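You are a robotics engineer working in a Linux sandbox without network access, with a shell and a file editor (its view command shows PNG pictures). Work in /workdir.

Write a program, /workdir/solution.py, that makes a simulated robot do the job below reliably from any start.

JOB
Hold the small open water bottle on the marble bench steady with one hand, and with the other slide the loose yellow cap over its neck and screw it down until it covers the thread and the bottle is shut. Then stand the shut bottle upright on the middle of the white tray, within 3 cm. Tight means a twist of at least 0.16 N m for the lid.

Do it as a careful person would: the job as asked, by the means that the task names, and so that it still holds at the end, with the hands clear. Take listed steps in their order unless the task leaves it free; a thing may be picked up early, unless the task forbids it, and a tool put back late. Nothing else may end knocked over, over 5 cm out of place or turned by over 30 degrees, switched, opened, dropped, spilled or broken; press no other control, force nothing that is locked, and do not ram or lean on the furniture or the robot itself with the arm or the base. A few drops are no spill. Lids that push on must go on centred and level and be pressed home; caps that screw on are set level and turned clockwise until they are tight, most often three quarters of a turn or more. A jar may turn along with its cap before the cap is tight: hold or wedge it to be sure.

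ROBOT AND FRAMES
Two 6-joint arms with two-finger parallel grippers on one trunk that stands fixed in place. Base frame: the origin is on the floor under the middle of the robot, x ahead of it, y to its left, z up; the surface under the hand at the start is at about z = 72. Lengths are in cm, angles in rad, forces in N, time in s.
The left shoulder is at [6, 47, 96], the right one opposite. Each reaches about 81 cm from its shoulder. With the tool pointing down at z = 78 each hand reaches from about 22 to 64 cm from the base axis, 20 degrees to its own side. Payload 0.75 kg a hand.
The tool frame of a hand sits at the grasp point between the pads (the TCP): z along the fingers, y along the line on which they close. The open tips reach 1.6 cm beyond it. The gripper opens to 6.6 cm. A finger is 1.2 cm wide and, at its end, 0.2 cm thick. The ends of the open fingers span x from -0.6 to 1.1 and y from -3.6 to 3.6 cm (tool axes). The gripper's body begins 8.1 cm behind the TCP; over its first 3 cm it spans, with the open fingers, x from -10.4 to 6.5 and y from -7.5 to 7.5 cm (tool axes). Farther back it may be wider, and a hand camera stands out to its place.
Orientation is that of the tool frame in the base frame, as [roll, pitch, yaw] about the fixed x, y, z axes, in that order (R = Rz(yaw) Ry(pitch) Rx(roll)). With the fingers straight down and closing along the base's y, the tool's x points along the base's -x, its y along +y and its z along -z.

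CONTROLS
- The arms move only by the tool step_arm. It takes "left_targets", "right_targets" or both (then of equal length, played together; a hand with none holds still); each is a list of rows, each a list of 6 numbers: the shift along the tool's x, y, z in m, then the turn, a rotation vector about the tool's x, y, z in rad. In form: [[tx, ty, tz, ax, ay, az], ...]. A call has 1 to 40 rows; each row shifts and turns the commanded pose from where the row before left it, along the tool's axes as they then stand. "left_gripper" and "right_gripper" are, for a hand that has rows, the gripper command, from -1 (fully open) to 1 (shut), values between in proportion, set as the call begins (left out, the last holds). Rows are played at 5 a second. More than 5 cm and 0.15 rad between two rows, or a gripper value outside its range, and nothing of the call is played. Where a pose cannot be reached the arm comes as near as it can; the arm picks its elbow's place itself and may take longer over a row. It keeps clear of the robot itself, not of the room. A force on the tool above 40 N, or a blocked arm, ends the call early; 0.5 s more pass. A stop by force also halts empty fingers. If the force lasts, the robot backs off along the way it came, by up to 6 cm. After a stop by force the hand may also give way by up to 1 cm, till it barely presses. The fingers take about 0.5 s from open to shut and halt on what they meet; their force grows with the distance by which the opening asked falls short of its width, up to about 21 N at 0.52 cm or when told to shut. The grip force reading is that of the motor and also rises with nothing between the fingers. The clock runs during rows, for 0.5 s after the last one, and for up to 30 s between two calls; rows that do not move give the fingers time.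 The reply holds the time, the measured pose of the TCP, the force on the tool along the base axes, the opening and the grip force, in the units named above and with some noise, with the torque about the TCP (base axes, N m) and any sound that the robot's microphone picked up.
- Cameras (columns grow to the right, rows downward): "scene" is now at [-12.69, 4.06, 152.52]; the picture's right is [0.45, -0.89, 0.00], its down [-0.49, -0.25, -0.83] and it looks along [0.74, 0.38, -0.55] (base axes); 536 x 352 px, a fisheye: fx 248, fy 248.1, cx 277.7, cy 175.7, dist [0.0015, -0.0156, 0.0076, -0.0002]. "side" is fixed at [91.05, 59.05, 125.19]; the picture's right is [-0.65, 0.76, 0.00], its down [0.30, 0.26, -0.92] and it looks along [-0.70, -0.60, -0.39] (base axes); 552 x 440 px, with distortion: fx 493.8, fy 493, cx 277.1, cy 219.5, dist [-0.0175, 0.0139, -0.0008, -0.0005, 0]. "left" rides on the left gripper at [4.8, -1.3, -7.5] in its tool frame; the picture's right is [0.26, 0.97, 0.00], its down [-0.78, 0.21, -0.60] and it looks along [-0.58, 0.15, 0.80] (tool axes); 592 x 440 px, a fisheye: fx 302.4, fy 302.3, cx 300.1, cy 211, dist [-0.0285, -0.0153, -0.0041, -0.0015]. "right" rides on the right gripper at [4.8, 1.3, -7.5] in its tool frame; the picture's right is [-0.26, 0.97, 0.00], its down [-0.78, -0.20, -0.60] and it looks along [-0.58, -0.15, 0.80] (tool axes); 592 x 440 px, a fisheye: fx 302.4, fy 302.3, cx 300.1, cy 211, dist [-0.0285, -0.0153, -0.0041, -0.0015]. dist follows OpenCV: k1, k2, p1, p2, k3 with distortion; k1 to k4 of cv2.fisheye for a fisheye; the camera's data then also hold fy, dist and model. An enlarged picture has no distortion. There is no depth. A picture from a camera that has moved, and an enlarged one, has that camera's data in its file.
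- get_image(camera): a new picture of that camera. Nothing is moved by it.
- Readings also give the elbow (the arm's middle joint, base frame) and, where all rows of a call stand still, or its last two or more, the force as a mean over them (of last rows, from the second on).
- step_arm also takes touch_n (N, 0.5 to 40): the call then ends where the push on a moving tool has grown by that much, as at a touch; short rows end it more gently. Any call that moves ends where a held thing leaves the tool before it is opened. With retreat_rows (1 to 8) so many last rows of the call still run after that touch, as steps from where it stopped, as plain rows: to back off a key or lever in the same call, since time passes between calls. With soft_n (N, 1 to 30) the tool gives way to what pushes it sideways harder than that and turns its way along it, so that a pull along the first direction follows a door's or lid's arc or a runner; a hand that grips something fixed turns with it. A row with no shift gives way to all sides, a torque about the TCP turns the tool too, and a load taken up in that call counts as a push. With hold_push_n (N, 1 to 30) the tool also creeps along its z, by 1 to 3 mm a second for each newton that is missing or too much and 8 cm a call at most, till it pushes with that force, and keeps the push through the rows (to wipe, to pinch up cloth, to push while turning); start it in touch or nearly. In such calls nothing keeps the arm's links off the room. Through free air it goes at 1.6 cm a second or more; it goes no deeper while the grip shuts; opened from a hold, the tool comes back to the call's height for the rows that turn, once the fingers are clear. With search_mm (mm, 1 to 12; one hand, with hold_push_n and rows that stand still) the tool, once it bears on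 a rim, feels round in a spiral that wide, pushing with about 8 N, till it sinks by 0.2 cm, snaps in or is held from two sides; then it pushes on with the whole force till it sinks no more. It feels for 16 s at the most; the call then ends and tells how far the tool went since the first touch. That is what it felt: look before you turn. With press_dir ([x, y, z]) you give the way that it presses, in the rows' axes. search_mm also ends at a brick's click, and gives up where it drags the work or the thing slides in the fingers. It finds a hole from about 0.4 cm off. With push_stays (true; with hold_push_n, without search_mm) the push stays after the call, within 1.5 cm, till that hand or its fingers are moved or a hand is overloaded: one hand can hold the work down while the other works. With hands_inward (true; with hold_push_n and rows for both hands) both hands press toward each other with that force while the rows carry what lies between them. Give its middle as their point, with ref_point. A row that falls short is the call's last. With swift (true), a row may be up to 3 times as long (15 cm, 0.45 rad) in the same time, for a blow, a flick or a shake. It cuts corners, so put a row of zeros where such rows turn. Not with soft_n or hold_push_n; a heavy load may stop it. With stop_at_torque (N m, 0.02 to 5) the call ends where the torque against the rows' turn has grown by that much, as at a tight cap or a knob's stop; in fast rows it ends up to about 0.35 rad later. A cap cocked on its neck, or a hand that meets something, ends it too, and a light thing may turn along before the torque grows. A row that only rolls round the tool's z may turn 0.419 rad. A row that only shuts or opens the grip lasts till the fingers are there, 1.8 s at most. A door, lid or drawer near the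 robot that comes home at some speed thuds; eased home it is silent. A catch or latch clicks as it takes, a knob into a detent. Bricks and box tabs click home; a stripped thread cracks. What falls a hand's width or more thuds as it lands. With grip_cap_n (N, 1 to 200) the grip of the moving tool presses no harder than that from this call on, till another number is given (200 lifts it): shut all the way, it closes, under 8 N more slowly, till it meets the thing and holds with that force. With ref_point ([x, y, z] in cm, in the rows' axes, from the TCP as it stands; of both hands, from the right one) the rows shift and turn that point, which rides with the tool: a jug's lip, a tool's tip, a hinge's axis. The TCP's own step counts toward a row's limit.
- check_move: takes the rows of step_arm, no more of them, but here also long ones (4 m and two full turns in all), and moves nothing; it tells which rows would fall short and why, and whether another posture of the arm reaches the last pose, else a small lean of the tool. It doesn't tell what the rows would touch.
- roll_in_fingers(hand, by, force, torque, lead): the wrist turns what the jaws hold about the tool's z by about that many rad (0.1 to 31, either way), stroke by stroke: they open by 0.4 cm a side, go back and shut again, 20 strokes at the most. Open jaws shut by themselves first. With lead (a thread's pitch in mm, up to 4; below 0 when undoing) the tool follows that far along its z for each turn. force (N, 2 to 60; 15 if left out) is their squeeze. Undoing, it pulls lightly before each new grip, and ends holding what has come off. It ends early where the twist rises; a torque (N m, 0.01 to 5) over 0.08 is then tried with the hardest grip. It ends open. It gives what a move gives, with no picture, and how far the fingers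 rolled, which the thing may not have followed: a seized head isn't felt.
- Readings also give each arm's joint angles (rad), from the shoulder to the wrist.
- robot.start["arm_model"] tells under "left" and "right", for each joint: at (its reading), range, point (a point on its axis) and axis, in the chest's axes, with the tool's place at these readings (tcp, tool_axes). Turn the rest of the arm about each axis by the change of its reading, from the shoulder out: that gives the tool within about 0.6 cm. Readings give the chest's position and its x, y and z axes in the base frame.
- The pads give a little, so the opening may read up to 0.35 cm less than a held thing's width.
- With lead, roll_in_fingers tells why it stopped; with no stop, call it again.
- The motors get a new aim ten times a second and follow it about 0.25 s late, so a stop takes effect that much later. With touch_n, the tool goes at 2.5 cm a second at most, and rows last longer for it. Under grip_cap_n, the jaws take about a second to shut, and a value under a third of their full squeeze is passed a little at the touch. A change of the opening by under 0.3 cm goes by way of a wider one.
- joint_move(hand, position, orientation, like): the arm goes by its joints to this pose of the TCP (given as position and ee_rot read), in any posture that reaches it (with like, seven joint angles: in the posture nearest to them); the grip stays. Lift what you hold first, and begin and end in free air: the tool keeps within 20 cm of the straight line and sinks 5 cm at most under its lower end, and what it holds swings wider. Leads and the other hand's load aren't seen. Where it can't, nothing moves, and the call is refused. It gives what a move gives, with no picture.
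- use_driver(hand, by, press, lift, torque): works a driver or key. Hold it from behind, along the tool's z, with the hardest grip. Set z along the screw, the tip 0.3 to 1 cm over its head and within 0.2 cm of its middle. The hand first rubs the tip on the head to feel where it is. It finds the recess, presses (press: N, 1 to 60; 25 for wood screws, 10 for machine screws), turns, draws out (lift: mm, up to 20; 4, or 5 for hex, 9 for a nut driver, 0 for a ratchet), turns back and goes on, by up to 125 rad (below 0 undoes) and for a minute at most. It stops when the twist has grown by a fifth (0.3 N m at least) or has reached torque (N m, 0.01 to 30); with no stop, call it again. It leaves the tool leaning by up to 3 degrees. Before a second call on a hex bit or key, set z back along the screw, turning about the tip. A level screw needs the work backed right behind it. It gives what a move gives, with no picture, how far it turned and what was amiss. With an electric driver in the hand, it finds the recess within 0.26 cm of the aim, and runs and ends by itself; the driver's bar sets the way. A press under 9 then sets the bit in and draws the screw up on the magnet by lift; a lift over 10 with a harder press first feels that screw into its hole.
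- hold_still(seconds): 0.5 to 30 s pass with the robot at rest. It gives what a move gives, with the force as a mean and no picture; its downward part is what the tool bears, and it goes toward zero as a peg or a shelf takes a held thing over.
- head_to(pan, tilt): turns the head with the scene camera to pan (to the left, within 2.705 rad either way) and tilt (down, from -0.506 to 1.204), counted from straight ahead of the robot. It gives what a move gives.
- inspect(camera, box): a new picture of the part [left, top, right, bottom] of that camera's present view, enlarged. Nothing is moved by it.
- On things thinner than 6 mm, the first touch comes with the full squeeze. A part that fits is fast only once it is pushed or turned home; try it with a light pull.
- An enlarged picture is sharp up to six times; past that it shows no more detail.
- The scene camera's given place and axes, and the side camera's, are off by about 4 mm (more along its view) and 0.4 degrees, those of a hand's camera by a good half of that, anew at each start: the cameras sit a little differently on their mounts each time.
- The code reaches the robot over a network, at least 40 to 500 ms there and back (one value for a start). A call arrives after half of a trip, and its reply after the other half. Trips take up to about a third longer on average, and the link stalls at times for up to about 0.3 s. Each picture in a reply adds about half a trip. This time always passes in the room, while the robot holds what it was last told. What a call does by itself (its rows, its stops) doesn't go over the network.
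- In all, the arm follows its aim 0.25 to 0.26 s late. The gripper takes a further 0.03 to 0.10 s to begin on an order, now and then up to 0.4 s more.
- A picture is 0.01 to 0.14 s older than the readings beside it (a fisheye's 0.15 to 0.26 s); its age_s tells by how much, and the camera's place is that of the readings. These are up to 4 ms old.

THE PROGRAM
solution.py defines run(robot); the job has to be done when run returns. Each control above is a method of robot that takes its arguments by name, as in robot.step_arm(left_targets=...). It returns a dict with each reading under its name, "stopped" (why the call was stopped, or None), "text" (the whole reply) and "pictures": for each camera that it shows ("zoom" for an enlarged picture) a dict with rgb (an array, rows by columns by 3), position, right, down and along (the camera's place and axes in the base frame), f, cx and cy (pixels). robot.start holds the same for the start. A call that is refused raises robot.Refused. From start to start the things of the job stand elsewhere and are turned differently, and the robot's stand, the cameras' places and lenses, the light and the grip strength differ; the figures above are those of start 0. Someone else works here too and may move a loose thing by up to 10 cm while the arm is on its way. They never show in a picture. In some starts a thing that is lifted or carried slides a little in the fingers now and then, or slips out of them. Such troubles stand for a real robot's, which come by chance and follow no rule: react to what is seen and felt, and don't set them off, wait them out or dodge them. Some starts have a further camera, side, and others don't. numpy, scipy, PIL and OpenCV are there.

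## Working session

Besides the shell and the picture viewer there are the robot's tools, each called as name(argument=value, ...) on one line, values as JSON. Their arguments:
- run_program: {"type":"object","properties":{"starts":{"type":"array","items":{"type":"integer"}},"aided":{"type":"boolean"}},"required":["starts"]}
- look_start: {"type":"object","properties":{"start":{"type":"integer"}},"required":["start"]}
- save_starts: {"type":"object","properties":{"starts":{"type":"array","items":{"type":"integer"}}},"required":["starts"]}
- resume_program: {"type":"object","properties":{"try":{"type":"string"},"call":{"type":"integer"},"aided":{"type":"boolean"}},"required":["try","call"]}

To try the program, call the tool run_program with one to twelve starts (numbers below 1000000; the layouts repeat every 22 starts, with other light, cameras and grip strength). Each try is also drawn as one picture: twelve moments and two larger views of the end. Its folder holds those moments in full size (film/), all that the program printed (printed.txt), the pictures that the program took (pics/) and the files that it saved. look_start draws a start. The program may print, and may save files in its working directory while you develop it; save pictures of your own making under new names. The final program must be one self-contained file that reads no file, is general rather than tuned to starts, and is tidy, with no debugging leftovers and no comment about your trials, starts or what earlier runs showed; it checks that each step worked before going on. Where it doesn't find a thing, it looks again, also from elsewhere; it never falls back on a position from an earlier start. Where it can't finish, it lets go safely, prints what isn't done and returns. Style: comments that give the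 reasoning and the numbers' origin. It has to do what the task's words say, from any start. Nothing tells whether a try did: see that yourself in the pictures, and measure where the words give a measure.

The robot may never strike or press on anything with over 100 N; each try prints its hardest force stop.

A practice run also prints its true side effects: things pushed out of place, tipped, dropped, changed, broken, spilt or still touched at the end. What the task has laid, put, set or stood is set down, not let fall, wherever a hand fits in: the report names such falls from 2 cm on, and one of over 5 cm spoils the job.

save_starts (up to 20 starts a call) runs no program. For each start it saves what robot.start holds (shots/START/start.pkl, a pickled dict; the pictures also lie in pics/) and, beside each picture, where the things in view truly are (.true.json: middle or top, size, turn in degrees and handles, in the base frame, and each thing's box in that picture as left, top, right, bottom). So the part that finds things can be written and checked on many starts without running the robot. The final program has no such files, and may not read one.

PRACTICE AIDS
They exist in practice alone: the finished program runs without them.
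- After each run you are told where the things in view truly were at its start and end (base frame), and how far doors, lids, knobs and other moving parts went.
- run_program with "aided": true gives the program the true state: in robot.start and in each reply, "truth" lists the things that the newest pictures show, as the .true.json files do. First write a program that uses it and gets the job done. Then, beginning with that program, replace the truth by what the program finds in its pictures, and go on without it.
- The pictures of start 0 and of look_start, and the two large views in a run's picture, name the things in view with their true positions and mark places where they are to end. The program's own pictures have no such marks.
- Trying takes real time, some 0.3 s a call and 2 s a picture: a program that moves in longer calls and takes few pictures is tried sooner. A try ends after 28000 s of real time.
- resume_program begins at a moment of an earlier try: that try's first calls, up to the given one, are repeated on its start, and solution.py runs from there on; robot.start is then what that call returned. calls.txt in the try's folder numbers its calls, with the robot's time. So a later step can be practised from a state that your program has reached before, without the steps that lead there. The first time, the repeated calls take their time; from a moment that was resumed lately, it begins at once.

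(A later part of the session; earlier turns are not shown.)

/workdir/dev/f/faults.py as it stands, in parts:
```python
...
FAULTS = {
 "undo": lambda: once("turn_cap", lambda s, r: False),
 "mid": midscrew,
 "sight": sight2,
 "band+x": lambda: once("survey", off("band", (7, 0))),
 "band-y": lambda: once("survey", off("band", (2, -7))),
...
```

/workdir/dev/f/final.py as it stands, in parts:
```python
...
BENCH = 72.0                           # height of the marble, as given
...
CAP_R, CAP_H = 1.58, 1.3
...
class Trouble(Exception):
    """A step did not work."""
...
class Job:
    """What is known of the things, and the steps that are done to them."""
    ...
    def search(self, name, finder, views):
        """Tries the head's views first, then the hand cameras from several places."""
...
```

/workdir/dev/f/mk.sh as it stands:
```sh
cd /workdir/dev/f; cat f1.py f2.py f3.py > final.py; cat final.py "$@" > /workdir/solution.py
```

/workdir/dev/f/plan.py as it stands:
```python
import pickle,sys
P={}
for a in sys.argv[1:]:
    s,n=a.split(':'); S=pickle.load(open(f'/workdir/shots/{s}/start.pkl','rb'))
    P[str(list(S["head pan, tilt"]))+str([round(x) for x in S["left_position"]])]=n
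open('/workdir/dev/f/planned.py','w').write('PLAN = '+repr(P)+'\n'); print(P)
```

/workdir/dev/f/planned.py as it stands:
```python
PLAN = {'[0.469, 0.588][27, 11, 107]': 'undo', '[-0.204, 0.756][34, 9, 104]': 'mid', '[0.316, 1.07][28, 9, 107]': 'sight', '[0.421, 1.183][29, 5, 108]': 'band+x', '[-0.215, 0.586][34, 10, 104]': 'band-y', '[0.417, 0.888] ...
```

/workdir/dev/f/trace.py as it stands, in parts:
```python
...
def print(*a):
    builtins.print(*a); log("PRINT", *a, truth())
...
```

View /tmp/m.png

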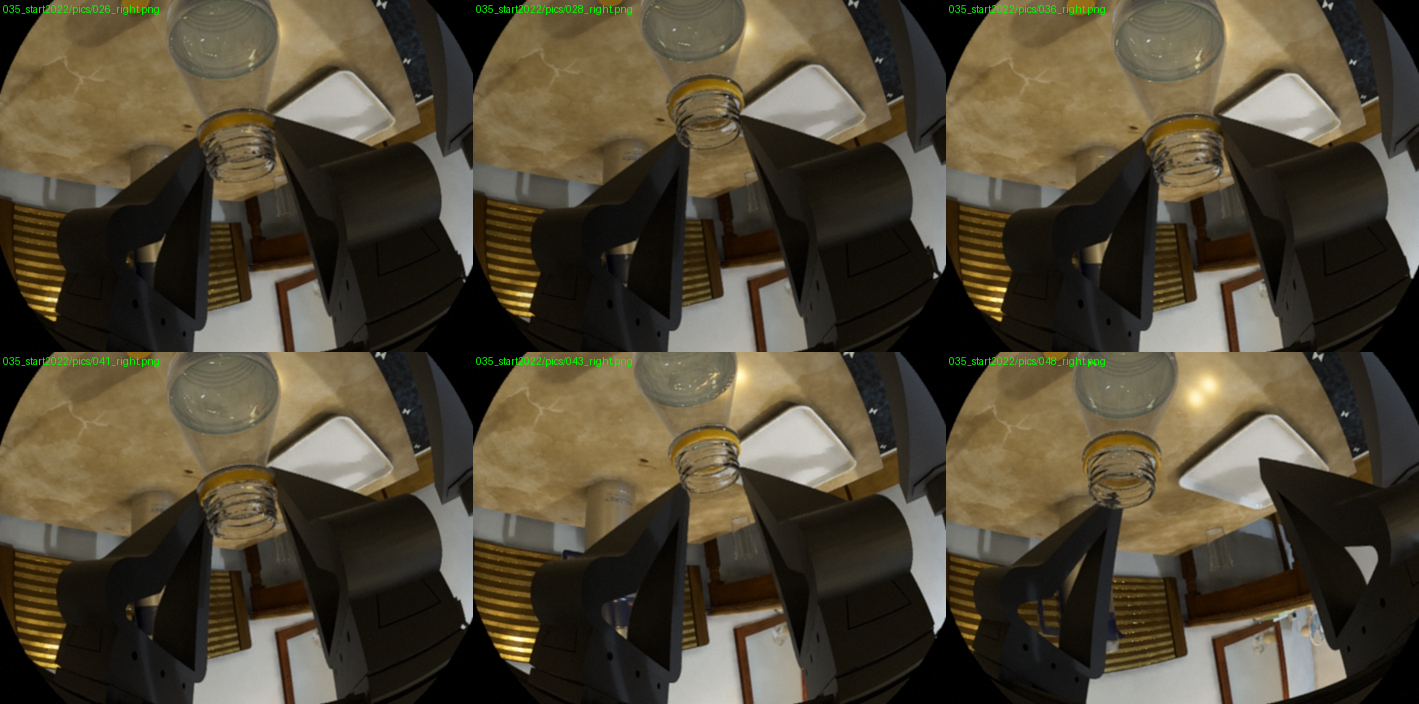

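run_program(starts=[3100,3101,3102,3103,3104,3105,3106,3107,3108,3109,3110,3111])

```text
start 3100: the program ran to its end; ended at 190 s after 138 calls; force stops 0; side effects: none; picture: runs/036_start3100/film.png
truly, at the start (base frame, cm): still water bottle middle [32.1, -10.4, 82.6], turned -167.0 degrees; white tray middle [40.7, 28.4, 72.9], turned 5.0 degrees; lid middle [39.0, -15.0, 72.6], turned -90.0 degrees; flask lid middle [72.5, 4.1, 101.2], turned -87.0 degrees
truly, at the end (base frame, cm): still water bottle middle [39.7, 28.9, 83.0], turned -124.0 degrees; white tray middle [40.7, 28.4, 72.9], turned 5.0 degrees; lid middle [39.7, 28.9, 93.4], turned 24.0 degrees
Done: the bottle is shut and stands on the middle of the tray.

start 3101: the program ran to its end; ended at 183 s after 128 calls; force stops 0; side effects: none; picture: runs/036_start3101/film.png
truly, at the start (base frame, cm): still water bottle middle [39.2, -9.1, 82.6], turned -125.0 degrees; white tray middle [34.1, 17.5, 72.9], turned 155.0 degrees; lid middle [39.0, -20.0, 72.6], turned -90.0 degrees; flask lid middle [72.5, -0.9, 101.2], turned -87.0 degrees; steel flask middle [72.6, -2.4, 86.6], turned -87.0 degrees
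truly, at the end (base frame, cm): still water bottle middle [34.5, 18.9, 83.0], turned -122.0 degrees; white tray middle [34.1, 17.5, 72.9], turned 155.0 degrees; lid middle [34.5, 18.9, 93.4], turned 3.0 degrees
Done: the bottle is shut and stands on the middle of the tray.

start 3102: the program ran to its end; ended at 243 s after 140 calls; force stops 0; side effects: none; picture: runs/036_start3102/film.png
truly, at the start (base frame, cm): still water bottle middle [36.8, -11.2, 82.6], turned 81.0 degrees; white tray middle [41.6, 23.5, 72.9], turned 94.0 degrees; lid middle [39.0, -20.0, 72.6], turned -90.0 degrees; flask lid middle [72.5, -0.9, 101.2], turned -87.0 degrees
truly, at the end (base frame, cm): still water bottle middle [41.5, 23.5, 83.0], turned 105.0 degrees; white tray middle [41.6, 23.5, 72.9], turned 94.0 degrees; lid middle [41.5, 23.5, 93.4], turned -3.0 degrees
Done: the bottle is shut and stands on the middle of the tray.

start 3103: the program ran to its end; ended at 245 s after 194 calls; force stops 0; side effects: none; picture: runs/036_start3103/film.png
truly, at the start (base frame, cm): still water bottle middle [52.4, -7.5, 82.6], turned -152.0 degrees; white tray middle [47.2, 25.3, 72.9], turned 90.0 degrees; lid middle [39.0, -20.0, 72.6], turned -90.0 degrees; flask lid middle [72.5, -0.9, 101.2], turned -87.0 degrees
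truly, at the end (base frame, cm): still water bottle middle [47.3, 25.0, 83.0], turned -109.0 degrees; white tray middle [47.2, 25.3, 72.9], turned 90.0 degrees; lid middle [47.3, 25.0, 93.4], turned 20.0 degrees
Done: the bottle is shut and stands on the middle of the tray.

start 3104: the program ran to its end; ended at 223 s after 161 calls; force stops 0; side effects: none; picture: runs/036_start3104/film.png
truly, at the start (base frame, cm): still water bottle middle [54.1, -11.1, 82.6], turned 97.0 degrees; white tray middle [37.4, 21.8, 72.9], turned -122.0 degrees; lid middle [39.0, -20.0, 72.6], turned -90.0 degrees
truly, at the end (base frame, cm): still water bottle middle [38.6, 21.7, 83.0], turned 121.0 degrees; white tray middle [37.4, 21.8, 72.9], turned -122.0 degrees; lid middle [38.6, 21.7, 93.4], turned 10.0 degrees
Done: the bottle is shut and stands on the middle of the tray.

start 3105: the program ran to its end; ended at 196 s after 110 calls; force stops 0; side effects: none; picture: runs/036_start3105/film.png
truly, at the start (base frame, cm): still water bottle middle [33.4, -5.2, 82.6], turned 165.0 degrees; white tray middle [37.4, 16.8, 72.9], turned 11.0 degrees; lid middle [39.0, -20.0, 72.6], turned -90.0 degrees; flask lid middle [72.5, -0.9, 101.2], turned -87.0 degrees
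truly, at the end (base frame, cm): still water bottle middle [37.4, 17.0, 83.0], turned 176.0 degrees; white tray middle [37.4, 16.8, 72.9], turned 11.0 degrees; lid middle [37.4, 17.0, 93.4], turned 15.0 degrees
Done: the bottle is shut and stands on the middle of the tray.

start 3106: the program ran to its end; ended at 211 s after 141 calls; force stops 0; side effects: none; picture: runs/036_start3106/film.png
truly, at the start (base frame, cm): still water bottle middle [39.9, -3.2, 82.6], turned 169.0 degrees; white tray middle [43.1, 24.1, 72.9], turned -140.0 degrees; lid middle [39.0, -20.0, 72.6], turned -90.0 degrees; flask lid middle [72.5, -0.9, 101.2], turned -87.0 degrees; steel flask middle [72.6, -2.4, 86.6], turned -87.0 degrees
truly, at the end (base frame, cm): still water bottle middle [42.2, 23.6, 83.0], turned -164.0 degrees; white tray middle [43.1, 24.1, 72.9], turned -140.0 degrees; lid middle [42.2, 23.6, 93.4], turned 31.0 degrees
Done: the bottle is shut and stands on the middle of the tray.

start 3107: the program ran to its end; ended at 169 s after 108 calls; force stops 0; side effects: none; picture: runs/036_start3107/film.png
truly, at the start (base frame, cm): still water bottle middle [31.8, -5.5, 82.6], turned -34.0 degrees; white tray middle [40.3, 22.3, 72.9], turned 30.0 degrees; lid middle [39.0, -20.0, 72.6], turned -90.0 degrees; flask lid middle [72.5, -0.9, 101.2], turned -87.0 degrees
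truly, at the end (base frame, cm): still water bottle middle [39.5, 21.1, 83.0], turned -5.0 degrees; white tray middle [40.3, 22.3, 72.9], turned 30.0 degrees; lid middle [39.5, 21.1, 93.4], turned 32.0 degrees
Done: the bottle is shut and stands on the middle of the tray.

start 3108: the program ran to its end; ended at 179 s after 131 calls; force stops 0; side effects: none; picture: runs/036_start3108/film.png
truly, at the start (base frame, cm): still water bottle middle [41.7, -12.6, 82.6], turned 177.0 degrees; white tray middle [35.8, 11.0, 72.9], turned -120.0 degrees; lid middle [39.0, -25.0, 72.6], turned -90.0 degrees; flask lid middle [72.5, -5.9, 101.2], turned -87.0 degrees
truly, at the end (base frame, cm): still water bottle middle [36.3, 10.3, 83.0], turned 180.0 degrees; white tray middle [35.8, 11.0, 72.9], turned -120.0 degrees; lid middle [36.3, 10.3, 93.4], turned -4.0 degrees
Letting go and looking again: the bottle has slipped from the fingers.
Done: the bottle is shut and stands on the middle of the tray.

start 3109: the program ran to its end; ended at 160 s after 119 calls; force stops 0; side effects: none; picture: runs/036_start3109/film.png
truly, at the start (base frame, cm): still water bottle middle [41.1, -9.4, 82.6], turned -122.0 degrees; white tray middle [44.9, 16.5, 72.9], turned -127.0 degrees; lid middle [39.0, -25.0, 72.6], turned -90.0 degrees; flask lid middle [72.5, -5.9, 101.2], turned -87.0 degrees
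truly, at the end (base frame, cm): still water bottle middle [45.1, 16.4, 83.0], turned -101.0 degrees; white tray middle [44.9, 16.5, 72.9], turned -127.0 degrees; lid middle [45.1, 16.4, 93.4], turned 20.0 degrees
Done: the bottle is shut and stands on the middle of the tray.

start 3110: the program ran to its end; ended at 235 s after 168 calls; force stops 0; side effects: none; picture: runs/036_start3110/film.png
truly, at the start (base frame, cm): still water bottle middle [34.8, -19.0, 82.6], turned 133.0 degrees; white tray middle [40.3, 19.2, 72.9], turned -147.0 degrees; lid middle [44.0, -20.0, 72.6], turned -90.0 degrees
truly, at the end (base frame, cm): still water bottle middle [41.7, 18.9, 83.0], turned 180.0 degrees; white tray middle [40.3, 19.2, 72.9], turned -147.0 degrees; lid middle [41.7, 18.9, 93.4], turned 43.0 degrees
truly, parts that move: top chest drawer slides from 0 (shut) to 343 (open) mm: 0 at the start, 0 to 0 on the way, 0 at the end; left low cupboard door turns from 0 (shut) to 108 (open) degrees: 0 at the start, 0 to 0 on the way, 0 at the end
Done: the bottle is shut and stands on the middle of the tray.

start 3111: the program ran to its end; ended at 174 s after 105 calls; force stops 0; side effects: none; picture: runs/036_start3111/film.png
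truly, at the start (base frame, cm): still water bottle middle [41.4, -7.4, 82.6], turned 119.0 degrees; white tray middle [39.8, 16.4, 72.9], turned 98.0 degrees; lid middle [39.0, -25.0, 72.6], turned -90.0 degrees
truly, at the end (base frame, cm): still water bottle middle [39.5, 16.3, 83.0], turned 126.0 degrees; white tray middle [39.8, 16.4, 72.9], turned 98.0 degrees; lid middle [39.5, 16.3, 93.4], turned 11.0 degrees
Done: the bottle is shut and stands on the middle of the tray.
```

```bash
cd /workdir; for r in 036_start3108 034_start1005 034_start1004; do echo $r; awk '$4 ~ /head|joint/ {printf "%s:%s:%s ", $1,$2,substr($4,1,5)}' runs/$r/calls.txt; echo; done
```

```text
036_start3108
3:8.9:head_ 28:40.2:head_ 33:44.7:joint 126:176.5:joint 127:177.6:head_ 
034_start1005
3:9.0:head_ 28:44.7:head_ 33:50.1:joint 127:197.9:joint 128:199.2:head_ 
034_start1004
3:9.1:head_ 39:65.2:head_ 102:151.4:head_ 107:156.8:joint 198:294.0:joint 199:295.2:head_ 
```

run_program(starts=[4212,4213,4214,4215,4216,4217,4218,4219,4220,4221,4222,4223])

```text
start 4212: the program ran to its end; ended at 223 s after 146 calls; force stops 0; side effects: none; picture: runs/037_start4212/film.png
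truly, at the start (base frame, cm): still water bottle middle [47.7, -4.2, 82.6], turned 54.0 degrees; white tray middle [40.5, 34.1, 72.9], turned 20.0 degrees; lid middle [39.0, -20.0, 72.6], turned -90.0 degrees; flask lid middle [72.5, -0.9, 101.2], turned -87.0 degrees; steel flask middle [72.6, -2.4, 86.6], turned -87.0 degrees
truly, at the end (base frame, cm): still water bottle middle [41.3, 35.3, 83.0], turned 77.0 degrees; white tray middle [40.5, 34.1, 72.9], turned 20.0 degrees; lid middle [41.3, 35.3, 93.4], turned 7.0 degrees
Done: the bottle is shut and stands on the middle of the tray.

start 4213: the program ran to its end; ended at 249 s after 150 calls; force stops 0; side effects: none; picture: runs/037_start4213/film.png
truly, at the start (base frame, cm): still water bottle middle [41.7, -10.2, 82.6], turned 142.0 degrees; white tray middle [47.3, 15.4, 72.9], turned 1.0 degrees; lid middle [44.0, -20.0, 72.6], turned -90.0 degrees
truly, at the end (base frame, cm): still water bottle middle [46.7, 15.1, 83.0], turned 165.0 degrees; white tray middle [47.3, 15.4, 72.9], turned 1.0 degrees; lid middle [46.7, 15.1, 93.4], turned 11.0 degrees
truly, parts that move: top chest drawer slides from 0 (shut) to 343 (open) mm: 0 at the start, 0 to 0 on the way, 0 at the end; left low cupboard door turns from 0 (shut) to 108 (open) degrees: 0 at the start, 0 to 0 on the way, 0 at the end
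Done: the bottle is shut and stands on the middle of the tray.

start 4214: the program ran to its end; ended at 323 s after 186 calls; force stops 0; side effects: none; picture: runs/037_start4214/film.png
truly, at the start (base frame, cm): still water bottle middle [39.3, -10.0, 82.6], turned 106.0 degrees; white tray middle [43.1, 12.7, 72.9], turned 111.0 degrees; lid middle [39.0, -20.0, 72.6], turned -90.0 degrees; flask lid middle [72.5, -0.9, 101.2], turned -87.0 degrees; steel flask middle [72.6, -2.5, 86.6], turned -87.0 degrees
truly, at the end (base frame, cm): still water bottle middle [42.6, 12.5, 83.0], turned 155.0 degrees; white tray middle [43.1, 12.7, 72.9], turned 111.0 degrees; lid middle [42.6, 12.5, 93.4], turned 24.0 degrees
Done: the bottle is shut and stands on the middle of the tray.

start 4215: the program ran to its end; ended at 229 s after 184 calls; force stops 0; side effects: none; picture: runs/037_start4215/film.png
truly, at the start (base frame, cm): still water bottle middle [56.5, -10.8, 82.6], turned -90.0 degrees; white tray middle [33.2, 16.0, 72.9], turned -79.0 degrees; lid middle [39.0, -25.0, 72.6], turned -90.0 degrees; flask lid middle [72.5, -5.9, 101.2], turned -87.0 degrees
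truly, at the end (base frame, cm): still water bottle middle [33.5, 16.7, 83.0], turned -86.0 degrees; white tray middle [33.2, 16.0, 72.9], turned -79.0 degrees; lid middle [33.5, 16.7, 93.4], turned -2.0 degrees
Done: the bottle is shut and stands on the middle of the tray.

start 4216: the program ran to its end; ended at 245 s after 176 calls; force stops 0; side effects: none; picture: runs/037_start4216/film.png
truly, at the start (base frame, cm): still water bottle middle [51.1, -7.0, 82.6], turned 1.0 degrees; white tray middle [34.6, 16.5, 72.9], turned -46.0 degrees; small teapot lid middle [32.5, -100.2, 82.3], turned -80.0 degrees; small teapot middle [32.5, -100.0, 76.7], turned -80.0 degrees; teacup middle [51.1, -89.6, 75.7], turned -110.0 degrees; flask lid middle [72.5, 4.1, 101.2], turned -87.0 degrees; saucer middle [51.5, -88.5, 73.0], turned -90.0 degrees; lid middle [39.0, -15.0, 72.6], turned -90.0 degrees; menu sheet middle [55.5, -67.2, 72.0], its own corners [[42.9, -70.0, 72.0], [53.8, -80.0, 72.0], [68.0, -64.5, 72.0], [57.1, -54.5, 72.1]], 100% lying open; remote control middle [72.5, -80.0, 96.7], turned -18.0 degrees; red key of the remote control middle [73.5, -73.0, 97.8], slid to -0.0 (shut 0.0, open 0.1); steel flask middle [72.6, 2.6, 86.6], turned -87.0 degrees
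truly, at the end (base frame, cm): still water bottle middle [35.8, 16.5, 83.0], turned 0.0 degrees; white tray middle [34.6, 16.5, 72.9], turned -46.0 degrees; lid middle [35.8, 16.5, 93.4], turned -1.0 degrees
truly, parts that move: red key of the remote control slides from 0 (shut) to 1 (open) mm: -0 at the start, -0 to -0 on the way, -0 at the end
Done: the bottle is shut and stands on the middle of the tray.

start 4217: the program ran to its end; ended at 219 s after 149 calls; force stops 0; side effects: none; picture: runs/037_start4217/film.png
truly, at the start (base frame, cm): still water bottle middle [40.4, -8.8, 82.6], turned -38.0 degrees; white tray middle [42.2, 18.0, 72.9], turned -24.0 degrees; lid middle [39.0, -20.0, 72.6], turned -90.0 degrees; flask lid middle [72.5, -0.9, 101.2], turned -87.0 degrees; steel flask middle [72.6, -2.4, 86.6], turned -87.0 degrees
truly, at the end (base frame, cm): still water bottle middle [42.7, 17.5, 83.0], turned -11.0 degrees; white tray middle [42.2, 18.0, 72.9], turned -24.0 degrees; lid middle [42.6, 17.5, 93.4], turned 10.0 degrees
truly, parts that move: top chest drawer slides from 0 (shut) to 343 (open) mm: 0 at the start, 0 to 0 on the way, 0 at the end
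Done: the bottle is shut and stands on the middle of the tray.

start 4218: the program ran to its end; ended at 215 s after 139 calls; force stops 0; side effects: none; picture: runs/037_start4218/film.png
truly, at the start (base frame, cm): still water bottle middle [35.2, -12.2, 82.6], turned 30.0 degrees; white tray middle [41.9, 13.0, 72.9], turned 72.0 degrees; lid middle [39.0, -20.0, 72.6], turned -90.0 degrees; flask lid middle [72.5, -0.9, 101.2], turned -87.0 degrees; steel flask middle [72.6, -2.5, 86.6], turned -87.0 degrees
truly, at the end (base frame, cm): still water bottle middle [41.8, 13.2, 83.0], turned 58.0 degrees; white tray middle [41.9, 13.0, 72.9], turned 72.0 degrees; lid middle [41.8, 13.2, 93.4], turned 28.0 degrees
Done: the bottle is shut and stands on the middle of the tray.

start 4219: the program ran to its end; ended at 219 s after 146 calls; force stops 0; side effects: none; picture: runs/037_start4219/film.png
truly, at the start (base frame, cm): still water bottle middle [51.8, -14.9, 82.6], turned -43.0 degrees; white tray middle [46.7, 12.7, 72.9], turned 66.0 degrees; lid middle [44.0, -25.0, 72.6], turned -90.0 degrees; flask lid middle [77.5, -5.9, 101.2], turned -87.0 degrees
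truly, at the end (base frame, cm): still water bottle middle [46.4, 12.9, 83.0], turned -16.0 degrees; white tray middle [46.7, 12.7, 72.9], turned 66.0 degrees; lid middle [46.4, 12.9, 93.4], turned 18.0 degrees
truly, parts that move: top chest drawer slides from 0 (shut) to 343 (open) mm: 0 at the start, 0 to 0 on the way, 0 at the end; left low cupboard door turns from 0 (shut) to 108 (open) degrees: 0 at the start, 0 to 0 on the way, 0 at the end
Done: the bottle is shut and stands on the middle of the tray.

start 4220: the program ran to its end; ended at 213 s after 147 calls; force stops 0; side effects: none; picture: runs/037_start4220/film.png
truly, at the start (base frame, cm): still water bottle middle [26.4, -16.4, 82.6], turned -117.0 degrees; white tray middle [34.1, 8.4, 72.9], turned 165.0 degrees; flask lid middle [72.5, -0.9, 101.2], turned -87.0 degrees; lid middle [39.0, -20.0, 72.6], turned -90.0 degrees; steel flask middle [72.6, -2.4, 86.6], turned -87.0 degrees
truly, at the end (base frame, cm): still water bottle middle [34.2, 8.5, 83.0], turned -89.0 degrees; white tray middle [34.1, 8.4, 72.9], turned 165.0 degrees; lid middle [34.2, 8.5, 93.4], turned 28.0 degrees
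truly, parts that move: top chest drawer slides from 0 (shut) to 343 (open) mm: 0 at the start, 0 to 0 on the way, 0 at the end
Done: the bottle is shut and stands on the middle of the tray.

start 4221: the program ran to its end; ended at 211 s after 140 calls; force stops 0; side effects: none; picture: runs/037_start4221/film.png
truly, at the start (base frame, cm): still water bottle middle [49.7, -10.1, 82.6], turned -68.0 degrees; white tray middle [35.5, 23.2, 72.9], turned 60.0 degrees; lid middle [39.0, -25.0, 72.6], turned -90.0 degrees; flask lid middle [72.5, -5.9, 101.2], turned -87.0 degrees; steel flask middle [72.6, -7.5, 86.6], turned -87.0 degrees
truly, at the end (base frame, cm): still water bottle middle [35.5, 22.9, 83.0], turned -65.0 degrees; white tray middle [35.5, 23.2, 72.9], turned 60.0 degrees; lid middle [35.5, 22.9, 93.4], turned -17.0 degrees
Done: the bottle is shut and stands on the middle of the tray.

start 4222: the program ran to its end; ended at 217 s after 140 calls; force stops 0; side effects: none; picture: runs/037_start4222/film.png
truly, at the start (base frame, cm): still water bottle middle [32.1, -10.4, 82.6], turned -167.0 degrees; white tray middle [40.7, 28.4, 72.9], turned 5.0 degrees; lid middle [39.0, -15.0, 72.6], turned -90.0 degrees
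truly, at the end (base frame, cm): still water bottle middle [40.6, 28.4, 83.0], turned -126.0 degrees; white tray middle [40.7, 28.4, 72.9], turned 5.0 degrees; lid middle [40.6, 28.4, 93.4], turned 39.0 degrees
Done: the bottle is shut and stands on the middle of the tray.

start 4223: the program ran to its end; ended at 234 s after 162 calls; force stops 0; side effects: none; picture: runs/037_start4223/film.png
truly, at the start (base frame, cm): still water bottle middle [39.2, -9.1, 82.6], turned -125.0 degrees; white tray middle [34.1, 17.5, 72.9], turned 155.0 degrees; lid middle [39.0, -20.0, 72.6], turned -90.0 degrees; flask lid middle [72.5, -0.9, 101.2], turned -87.0 degrees; steel flask middle [72.6, -2.4, 86.6], turned -87.0 degrees
truly, at the end (base frame, cm): still water bottle middle [35.0, 16.9, 83.0], turned -126.0 degrees; white tray middle [34.1, 17.5, 72.9], turned 155.0 degrees; lid middle [35.0, 16.9, 93.4], turned -14.0 degrees
Done: the bottle is shut and stands on the middle of the tray.
```

```bash
cd /workdir; python3 - <<'E'
import glob,re,numpy as np
rows=[]
for f in sorted(glob.glob('runs/03[12]*/log.txt')):
    L=open(f).read().split('\n'); seq=[]
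    for l in L:
        m=re.search(r'turned (\S+) L (\S+) right .* T \[\s*(\S+)\s+(\S+)\s+(\S+?)\s*\].*still .*? yaw (\S+) tilt.*lid .*? yaw (\S+) tilt',l)
        if m: seq.append([float(m.group(i)) for i in (1,2,5,6,7)])
        if l.startswith('TIGHT'):
            s=np.array(seq); fr=np.median(s[:3,2]); rel=-np.unwrap(np.radians(s[:,4]-s[:,3])); rel=rel-rel[0]+s[0,0]
            print(f[5:-8],'fric %.2f'%fr,'last',s[-4:,2],'left d %.2f'%(np.median(s[:3,1])-s[-3:,1].min()),'wrist %.2f true %.2f'%(s[-1,0],rel[-1])); seq=[]
for f in sorted(glob.glob('runs/033*/log.txt')):
    t=open(f).read(); blk=t.split('> turn_cap')[-1].split('< turn_cap')[0]
    tz=[float(x) for x in re.findall(r'Tz (\S+)',blk)]; print(f[5:-8],tz[:3],tz[-4:])
E
```

```text
031_start37 fric 0.05 last [0.15 0.33 0.34 0.32] left d 0.29 wrist 4.70 true 11.24
031_start38 fric 0.03 last [0.21 0.26 0.32 0.33] left d 0.13 wrist 4.62 true 4.61
031_start39 fric 0.07 last [0.13 0.28 0.28 0.32] left d 0.21 wrist 4.71 true 4.66
031_start40 fric 0.06 last [0.24 0.28 0.35 0.32] left d 0.24 wrist 4.63 true 4.61
031_start41 fric 0.07 last [0.15 0.35 0.36 0.32] left d 0.24 wrist 4.69 true 4.68
031_start42 fric 0.04 last [0.25 0.31 0.29 0.33] left d 0.19 wrist 4.70 true 4.69
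031_start43 fric 0.06 last [0.19 0.3  0.37 0.39] left d 0.26 wrist 4.68 true 4.65
031_start44 fric 0.08 last [0.17 0.35 0.32 0.38] left d 0.26 wrist 4.69 true 4.72
031_start45 fric 0.06 last [0.23 0.32 0.32 0.3 ] left d 0.16 wrist 4.76 true 4.74
031_start46 fric 0.08 last [0.35 0.29 0.37 0.68] left d 0.44 wrist 5.00 true 4.96
031_start47 fric 0.06 last [0.26 0.29 0.38 0.33] left d 0.37 wrist 4.69 true 4.67
031_start48 fric 0.08 last [0.32 0.29 0.33 0.71] left d 0.54 wrist 4.74 true 4.73
032_start36 fric 0.08 last [0.1  0.24 0.17 0.42] left d 0.03 wrist 4.64 true 4.64
032_start37 fric 0.07 last [0.1  0.28 0.33 0.35] left d 0.15 wrist 4.94 true 4.94
032_start41 fric 0.05 last [0.12 0.33 0.36 0.36] left d 0.29 wrist 4.95 true 4.93
032_start44 fric 0.11 last [0.17 0.33 0.32 0.37] left d 0.17 wrist 4.95 true 4.94
032_start48 fric 0.08 last [0.12 0.31 0.33 0.36] left d 0.20 wrist 4.96 true 4.94
032_start49 fric 0.09 last [0.16 0.31 0.35 0.35] left d 0.19 wrist 4.95 true 4.93
032_start50 fric 0.07 last [0.39 0.32 0.27 0.55] left d 0.37 wrist 4.80 true 4.74
032_start51 fric 0.07 last [0.15 0.3  0.36 0.35] left d 0.23 wrist 4.70 true 4.69
032_start52 fric 0.16 last [0.27 0.34 0.34 0.36] left d 0.17 wrist 4.69 true 4.68
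032_start53 fric 0.07 last [0.22 0.28 0.33 0.33] left d 0.09 wrist 4.63 true 4.62
032_start54 fric 0.07 last [0.11 0.32 0.32 0.31] left d 0.27 wrist 4.94 true 4.95
032_start55 fric 0.10 last [0.16 0.34 0.37 0.33] left d 0.29 wrist 4.95 true 4.95
033_start0 [0.06, 0.1, 0.12] [0.29, 0.34, 0.37, 0.32]
033_start1 [0.06, 0.06, 0.03] [0.25, 0.28, 0.33, 0.35]
033_start10 [0.09, 0.06, 0.07] [0.28, 0.32, 0.35, 0.31]
033_start11 [0.1, 0.09, 0.1] [0.31, 0.36, 0.41, 0.53]
033_start2 [0.08, 0.02, 0.06] [0.09, 0.28, 0.28, 0.32]
033_start3 [0.1, 0.05, 0.09] [0.29, 0.34, 0.37, 0.51]
033_start4 [0.05, 0.06, 0.04] [0.13, 0.29, 0.32, 0.36]
033_start5 [0.11, 0.07, 0.05] [0.32, 0.28, 0.36, 0.38]
033_start6 [0.11, 0.07, 0.11] [0.28, 0.34, 0.34, 0.38]
033_start7 [0.06, 0.1, 0.06] [0.27, 0.36, 0.32, 0.4]
033_start8 [0.11, 0.1, 0.06] [0.15, 0.37, 0.34, 0.66]
033_start9 [0.07, 0.11, 0.03] [0.14, 0.31, 0.35, 0.38]
```

```bash
cd /workdir/dev/f; python3 - <<'E'
import ast,re,collections
s=open('final.py').read(); t=ast.parse(s)
names=[n.name for n in ast.walk(t) if isinstance(n,(ast.FunctionDef,ast.ClassDef))]
names+=[x.id for n in t.body if isinstance(n,ast.Assign) for tg in n.targets for x in ast.walk(tg) if isinstance(x,ast.Name)]
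print('used once:',[n for n in set(names) if len(re.findall(r'\b'+n+r'\b',s))<2])
for f in ast.walk(t):
    if isinstance(f,ast.FunctionDef):
        st={x.id for x in ast.walk(f) if isinstance(x,ast.Name) and isinstance(x.ctx,ast.Store)}|{a.arg for a in f.args.args}
        ld={x.id for x in ast.walk(f) if isinstance(x,ast.Name) and isinstance(x.ctx,ast.Load)}
        if st-ld-{'_'}: print(f.name,'unused',st-ld-{'_'})
print([f.name for f in ast.walk(t) if isinstance(f,ast.FunctionDef) and not ast.get_docstring(f) and f.end_lineno-f.lineno>6])
print([l.strip() for l in s.split('\n') if re.search(r'\b(trial|tries|runs?|starts?|debug|open\()\b',l) and ('#' in l or '"""' in l)])
E
cat >> faults.py <<'E'
def nocap():
    global find_cap
    f = find_cap
    find_cap = lambda view, z=BENCH + CAP_H / 2: None if z < 80 else f(view, z)
def nothread():
    Job.turn_cap = lambda self: False
def blind():
    def g(self, *a): raise Trouble("cap and neck are not to be made out")
    Job.sight = g
FAULTS.update(nocap=nocap, nothread=nothread, blind=blind)
E
python3 plan.py 3:nocap 5:nothread 9:blind; sh mk.sh trace.py faults.py planned.py
```

```text
used once: []
set_down unused {'self'}
park unused {'self'}
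['run', '__init__', 'pixels', '__init__', '__init__', 'screw_cap']
['# Three quarters of the thread must run free; a cap that binds sooner is cocked.', "right.bear_down(right.place(), right.axes())     # onto the thread's start"]
{'[-0.387, 1.107][27, 11, 107]': 'nocap', '[-0.204, 0.756][34, 9, 104]': 'nothread', '[0.421, 1.183][29, 5, 108]': 'blind'}
```

run_program(starts=[3,5,9], aided=true)

```text
start 3: the program ran to its end; ended at 125 s after 62 calls; force stops 0; side effects: none; picture: runs/038_start3/film.png
truly, at the start (base frame, cm): still water bottle middle [33.4, -5.2, 82.6], turned 165.0 degrees; white tray middle [37.4, 16.8, 72.9], turned 11.0 degrees; lid middle [39.0, -20.0, 72.6], turned -90.0 degrees
truly, at the end (base frame, cm): still water bottle middle [33.4, -5.2, 82.6], turned 165.0 degrees; white tray middle [37.4, 16.8, 72.9], turned 11.0 degrees; lid middle [39.0, -20.0, 72.6], turned -90.0 degrees
fault nocap
Letting go and looking again: the cap is not to be seen.
Letting go and looking again: the cap is not to be seen.
Letting go and looking again: the cap is not to be seen.
Not done: the cap is not screwed on tight.
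Not done: the bottle does not stand on the middle of the tray.

start 5: the program ran to its end; ended at 863 s after 484 calls; force stops 0; side effects: none; picture: runs/038_start5/film.png
truly, at the start (base frame, cm): still water bottle middle [31.8, -5.5, 82.6], turned -34.0 degrees; white tray middle [40.3, 22.3, 72.9], turned 30.0 degrees; lid middle [39.0, -20.0, 72.6], turned -90.0 degrees; flask lid middle [72.5, -0.9, 101.2], turned -87.0 degrees; steel flask middle [72.6, -2.4, 86.6], turned -87.0 degrees
truly, at the end (base frame, cm): still water bottle middle [31.7, -5.0, 82.6], turned -31.0 degrees; white tray middle [40.3, 22.3, 72.9], turned 30.0 degrees; lid middle [31.7, -5.0, 93.3], turned -174.0 degrees
fault nothread
The cap did not run its thread; it is taken off and set on anew.
The cap did not run its thread; it is taken off and set on anew.
The cap did not run its thread; it is taken off and set on anew.
Letting go and looking again: the cap does not catch the thread.
The cap did not run its thread; it is taken off and set on anew.
The cap did not run its thread; it is taken off and set on anew.
The cap did not run its thread; it is taken off and set on anew.
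Letting go and looking again: the cap does not catch the thread.
The cap did not run its thread; it is taken off and set on anew.
The cap did not run its thread; it is taken off and set on anew.
The cap did not run its thread; it is taken off and set on anew.
Letting go and looking again: the cap does not catch the thread.
Not done: the cap is not screwed on tight.
Not done: the bottle does not stand on the middle of the tray.

start 9: the program ran to its end; ended at 259 s after 159 calls; force stops 0; side effects: none; picture: runs/038_start9/film.png
truly, at the start (base frame, cm): still water bottle middle [41.4, -7.4, 82.6], turned 119.0 degrees; white tray middle [39.8, 16.4, 72.9], turned 98.0 degrees; lid middle [39.0, -25.0, 72.6], turned -90.0 degrees; flask lid middle [72.5, -5.9, 101.2], turned -87.0 degrees; steel flask middle [72.6, -7.5, 86.6], turned -87.0 degrees
truly, at the end (base frame, cm): still water bottle middle [41.5, -7.7, 82.6], turned 120.0 degrees; white tray middle [39.8, 16.4, 72.9], turned 98.0 degrees; lid middle [38.9, -25.2, 72.6], turned -101.0 degrees
fault blind
Letting go and looking again: cap and neck are not to be made out.
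Letting go and looking again: cap and neck are not to be made out.
Letting go and looking again: cap and neck are not to be made out.
Not done: the cap is not screwed on tight.
Not done: the bottle does not stand on the middle of the tray.
```

```bash
cd /workdir; grep -n "PRINT\|survey band" runs/038_start5/log.txt | cut -c1-260 | sed 's/tray (array.*capped/capped/' ; tail -32 runs/038_start5/log.txt | grep -v look | cut -c1-175
```

```text
4:< survey band [31.86 -6.01 91.85] cap [ 38.9  -20.51  72.65] capped False unfit -3.822052313226804 S[31.8, -5.5, 82.6] -34.0 t0; L[39.0, -20.0, 72.6] -90.0 t0;
104:PRINT The cap did not run its thread; it is taken off and set on anew. S[32.0, -5.6, 82.7] -34.0 t0; L[32.0, -5.5, 93.3] -90.0 t0;
142:PRINT The cap did not run its thread; it is taken off and set on anew. S[31.9, -5.6, 82.6] -34.0 t0; L[31.9, -5.6, 93.3] -143.0 t0;
177:PRINT The cap did not run its thread; it is taken off and set on anew. S[31.9, -5.6, 82.7] -34.0 t0; L[32.0, -5.7, 93.3] 166.0 t0;
187:PRINT Letting go and looking again: the cap does not catch the thread. S[32.0, -5.6, 82.7] -33.0 t0; L[32.0, -5.4, 94.0] 119.0 t1;
205:< survey band [32.06 -6.07 91.85] cap [ 39.03 -20.34  72.65] capped False unfit -3.577040422662389 S[31.9, -5.6, 82.6] -33.0 t0; L[39.0, -19.8, 72.6] -71.0 t0;
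265:PRINT The cap did not run its thread; it is taken off and set on anew. S[32.1, -5.6, 82.7] -33.0 t0; L[32.1, -5.6, 93.3] -71.0 t0;
301:PRINT The cap did not run its thread; it is taken off and set on anew. S[32.1, -5.6, 82.7] -33.0 t0; L[32.1, -5.7, 93.3] -122.0 t0;
335:PRINT The cap did not run its thread; it is taken off and set on anew. S[32.1, -5.6, 82.7] -33.0 t0; L[32.1, -5.6, 93.3] -172.0 t0;
344:PRINT Letting go and looking again: the cap does not catch the thread. S[32.1, -5.6, 82.7] -33.0 t0; L[32.1, -5.5, 93.9] 138.0 t1;
362:< survey band [32.23 -6.13 91.85] cap [ 39.18 -20.08  72.65] capped False unfit -3.28390789810058 S[32.1, -5.6, 82.6] -32.0 t0; L[39.2, -19.5, 72.6] -52.0 t0;
424:PRINT The cap did not run its thread; it is taken off and set on anew. S[32.2, -5.7, 82.7] -32.0 t0; L[32.3, -5.8, 93.3] -52.0 t1;
459:PRINT The cap did not run its thread; it is taken off and set on anew. S[32.2, -5.7, 82.7] -32.0 t0; L[32.2, -5.7, 93.3] -103.0 t0;
499:PRINT The cap did not run its thread; it is taken off and set on anew. S[32.2, -5.7, 82.7] -32.0 t0; L[32.2, -5.8, 93.3] -154.0 t1;
514:PRINT Letting go and looking again: the cap does not catch the thread. S[31.1, -6.3, 82.9] -27.0 t8; L[30.8, -7.7, 93.4] -171.0 t8;
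521:PRINT Not done: the cap is not screwed on tight. S[31.7, -5.0, 82.6] -31.0 t0; L[31.7, -5.0, 93.3] -174.0 t0;
522:PRINT Not done: the bottle does not stand on the middle of the tray. S[31.7, -5.0, 82.6] -31.0 t0; L[31.7, -5.0, 93.3] -174.0 t0;
#456 [798.1] r [32.08 -6.39 94.34] q6 -2.70 Tz 0.02 w 6.55 0.1 S[32.2, -5.7, 82.7] -32.0 t0; L[32.2, -5.8, 93.3] -154.0 t0;
#457 [799.7] r [31.98 -6.35 94.28] q6 -2.69 Tz -0.01 w 6.55 0.0 S[32.2, -5.7, 82.7] -32.0 t0; L[32.2, -5.8, 93.3] -154.0 t0;
#458 [801.2] r [31.77 -6.49 94.4 ] q6 -2.69 Tz -0.02 w 6.55 0.1 S[32.2, -5.7, 82.7] -32.0 t0; L[32.2, -5.8, 93.3] -154.0 t0;
#460 [803.5] r [31.75 -6.48 94.4 ] q6 -2.69 Tz -0.03 w 6.55 0.0 S[32.2, -5.7, 82.7] -32.0 t0; L[32.2, -5.8, 93.3] -154.0 t0;
#461 [805.1] r [32.   -6.45 94.55] q6 -2.70 Tz -0.05 w 6.55 0.0 S[32.2, -5.7, 82.7] -32.0 t0; L[32.2, -5.8, 93.3] -154.0 t0;
#462 [807.4] r [31.99 -6.41 94.57] q6 -2.70 Tz 0.05 w 3.06 33.2 S[32.2, -5.7, 82.7] -32.0 t0; L[32.2, -5.8, 93.3] -154.0 t0;
#463 [809.1] r [32.02 -6.38 94.55] q6 -2.70 Tz 0.01 w 3.06 32.8 S[32.2, -5.7, 82.7] -32.0 t0; L[32.2, -5.8, 93.3] -154.0 t1;
PRINT The cap did not run its thread; it is taken off and set on anew. S[32.2, -5.7, 82.7] -32.0 t0; L[32.2, -5.8, 93.3] -154.0 t1;
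> grip_on_neck
#464 [811.3] r [31.99 -6.43 94.23] q6 -2.70 Tz 0.0 w 6.55 0.3 S[32.2, -5.7, 82.7] -32.0 t0; L[32.2, -5.8, 93.3] -154.0 t0;
#465 [816.1] r [32.06 -6.51 94.07] q6 2.69 Tz 0.06 w 6.55 0.0 S[32.2, -5.7, 82.7] -32.0 t0; L[32.2, -5.8, 93.3] -154.0 t0;
#468 [819.7] r [32.23 -6.59 94.21] q6 2.71 Tz 0.01 w 6.55 0.1 S[32.2, -5.7, 82.7] -32.0 t0; L[32.2, -5.8, 93.3] -154.0 t0;
#469 [821.3] r [32.27 -6.34 94.57] q6 2.70 Tz 0.0 w 6.55 0.1 S[32.2, -5.7, 82.7] -32.0 t0; L[32.2, -5.8, 93.3] -154.0 t0;
#470 [822.8] r [32.18 -6.26 94.65] q6 2.70 Tz 0.04 w 6.55 0.0 S[32.2, -5.7, 82.7] -32.0 t0; L[32.2, -5.8, 93.3] -154.0 t0;
#472 [825.1] r [31.99 -6.36 94.61] q6 2.70 Tz 0.02 w 6.55 0.0 S[32.2, -5.7, 82.7] -32.0 t0; L[32.2, -5.8, 93.3] -154.0 t0;
#473 [826.6] r [31.97 -6.39 94.57] q6 2.70 Tz 0.08 w 6.55 0.0 S[32.2, -5.7, 82.7] -32.0 t0; L[32.2, -5.8, 93.3] -154.0 t0;
#474 [828.2] r [32.05 -6.42 94.51] q6 2.70 Tz 0.01 w 6.55 0.1 S[32.2, -5.7, 82.7] -32.0 t0; L[32.2, -5.8, 93.3] -154.0 t0;
#475 [830.3] r [32.08 -6.4  94.48] q6 2.71 Tz -0.02 w 3.06 32.9 S[32.2, -5.7, 82.7] -32.0 t0; L[32.2, -5.8, 93.3] -154.0 t0;
   >> stopped in row 21 (right hand): the held thing left the tool; the commanded pose is now the measured one
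#476 [835.5] r [32.3  -6.21 94.64] q6 0.08 Tz 0.06 w 0.0 26.0 S[31.1, -6.3, 82.8] -27.0 t8; L[30.7, -7.6, 93.4] -170.0 t8;
#477 [840.6] r [32.22 -6.15 94.71] q6 -2.62 Tz -0.01 w 0.0 26.1 S[31.1, -6.3, 82.9] -27.0 t8; L[30.8, -7.7, 93.4] -171.0 t8;
#478 [843.0] r [32.32 -6.16 94.71] q6 -2.62 Tz 0.02 w 6.59 0.1 S[31.1, -6.3, 82.9] -27.0 t8; L[30.8, -7.7, 93.4] -170.0 t8;
#479 [845.2] l [31.32 -6.86 84.06] q6 0.08 Tz 0.02 w 6.59 0.1 S[31.3, -5.0, 82.7] -31.0 t2; L[31.0, -4.9, 93.3] -174.0 t2;
#480 [847.1] r [32.3  -6.09 98.15] q6 -2.62 Tz 0.01 w 6.59 0.1 S[31.3, -5.0, 82.7] -31.0 t2; L[31.0, -5.0, 93.3] -174.0 t2;
#481 [850.9] r [32.31 -6.18 98.74] q6 1.01 Tz 0.02 w 6.59 0.0 S[31.3, -5.0, 82.7] -31.0 t1; L[31.0, -5.0, 93.3] -174.0 t1;
#482 [855.4] r [ 27.62 -42.31 110.4 ] q6 0.31 Tz -0.05 w 6.59 0.0 S[31.3, -5.0, 82.7] -31.0 t1; L[31.0, -5.0, 93.3] -174.0 t1;
#483 [858.5] l [ 30.33  -6.96 106.16] q6 0.27 Tz -0.09 w 6.59 0.0 S[31.7, -5.0, 82.6] -31.0 t0; L[31.7, -5.0, 93.3] -174.0 t0;
PRINT Not done: the cap is not screwed on tight. S[31.7, -5.0, 82.6] -31.0 t0; L[31.7, -5.0, 93.3] -174.0 t0;
PRINT Not done: the bottle does not stand on the middle of the tray. S[31.7, -5.0, 82.6] -31.0 t0; L[31.7, -5.0, 93.3] -174.0 t0;
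```

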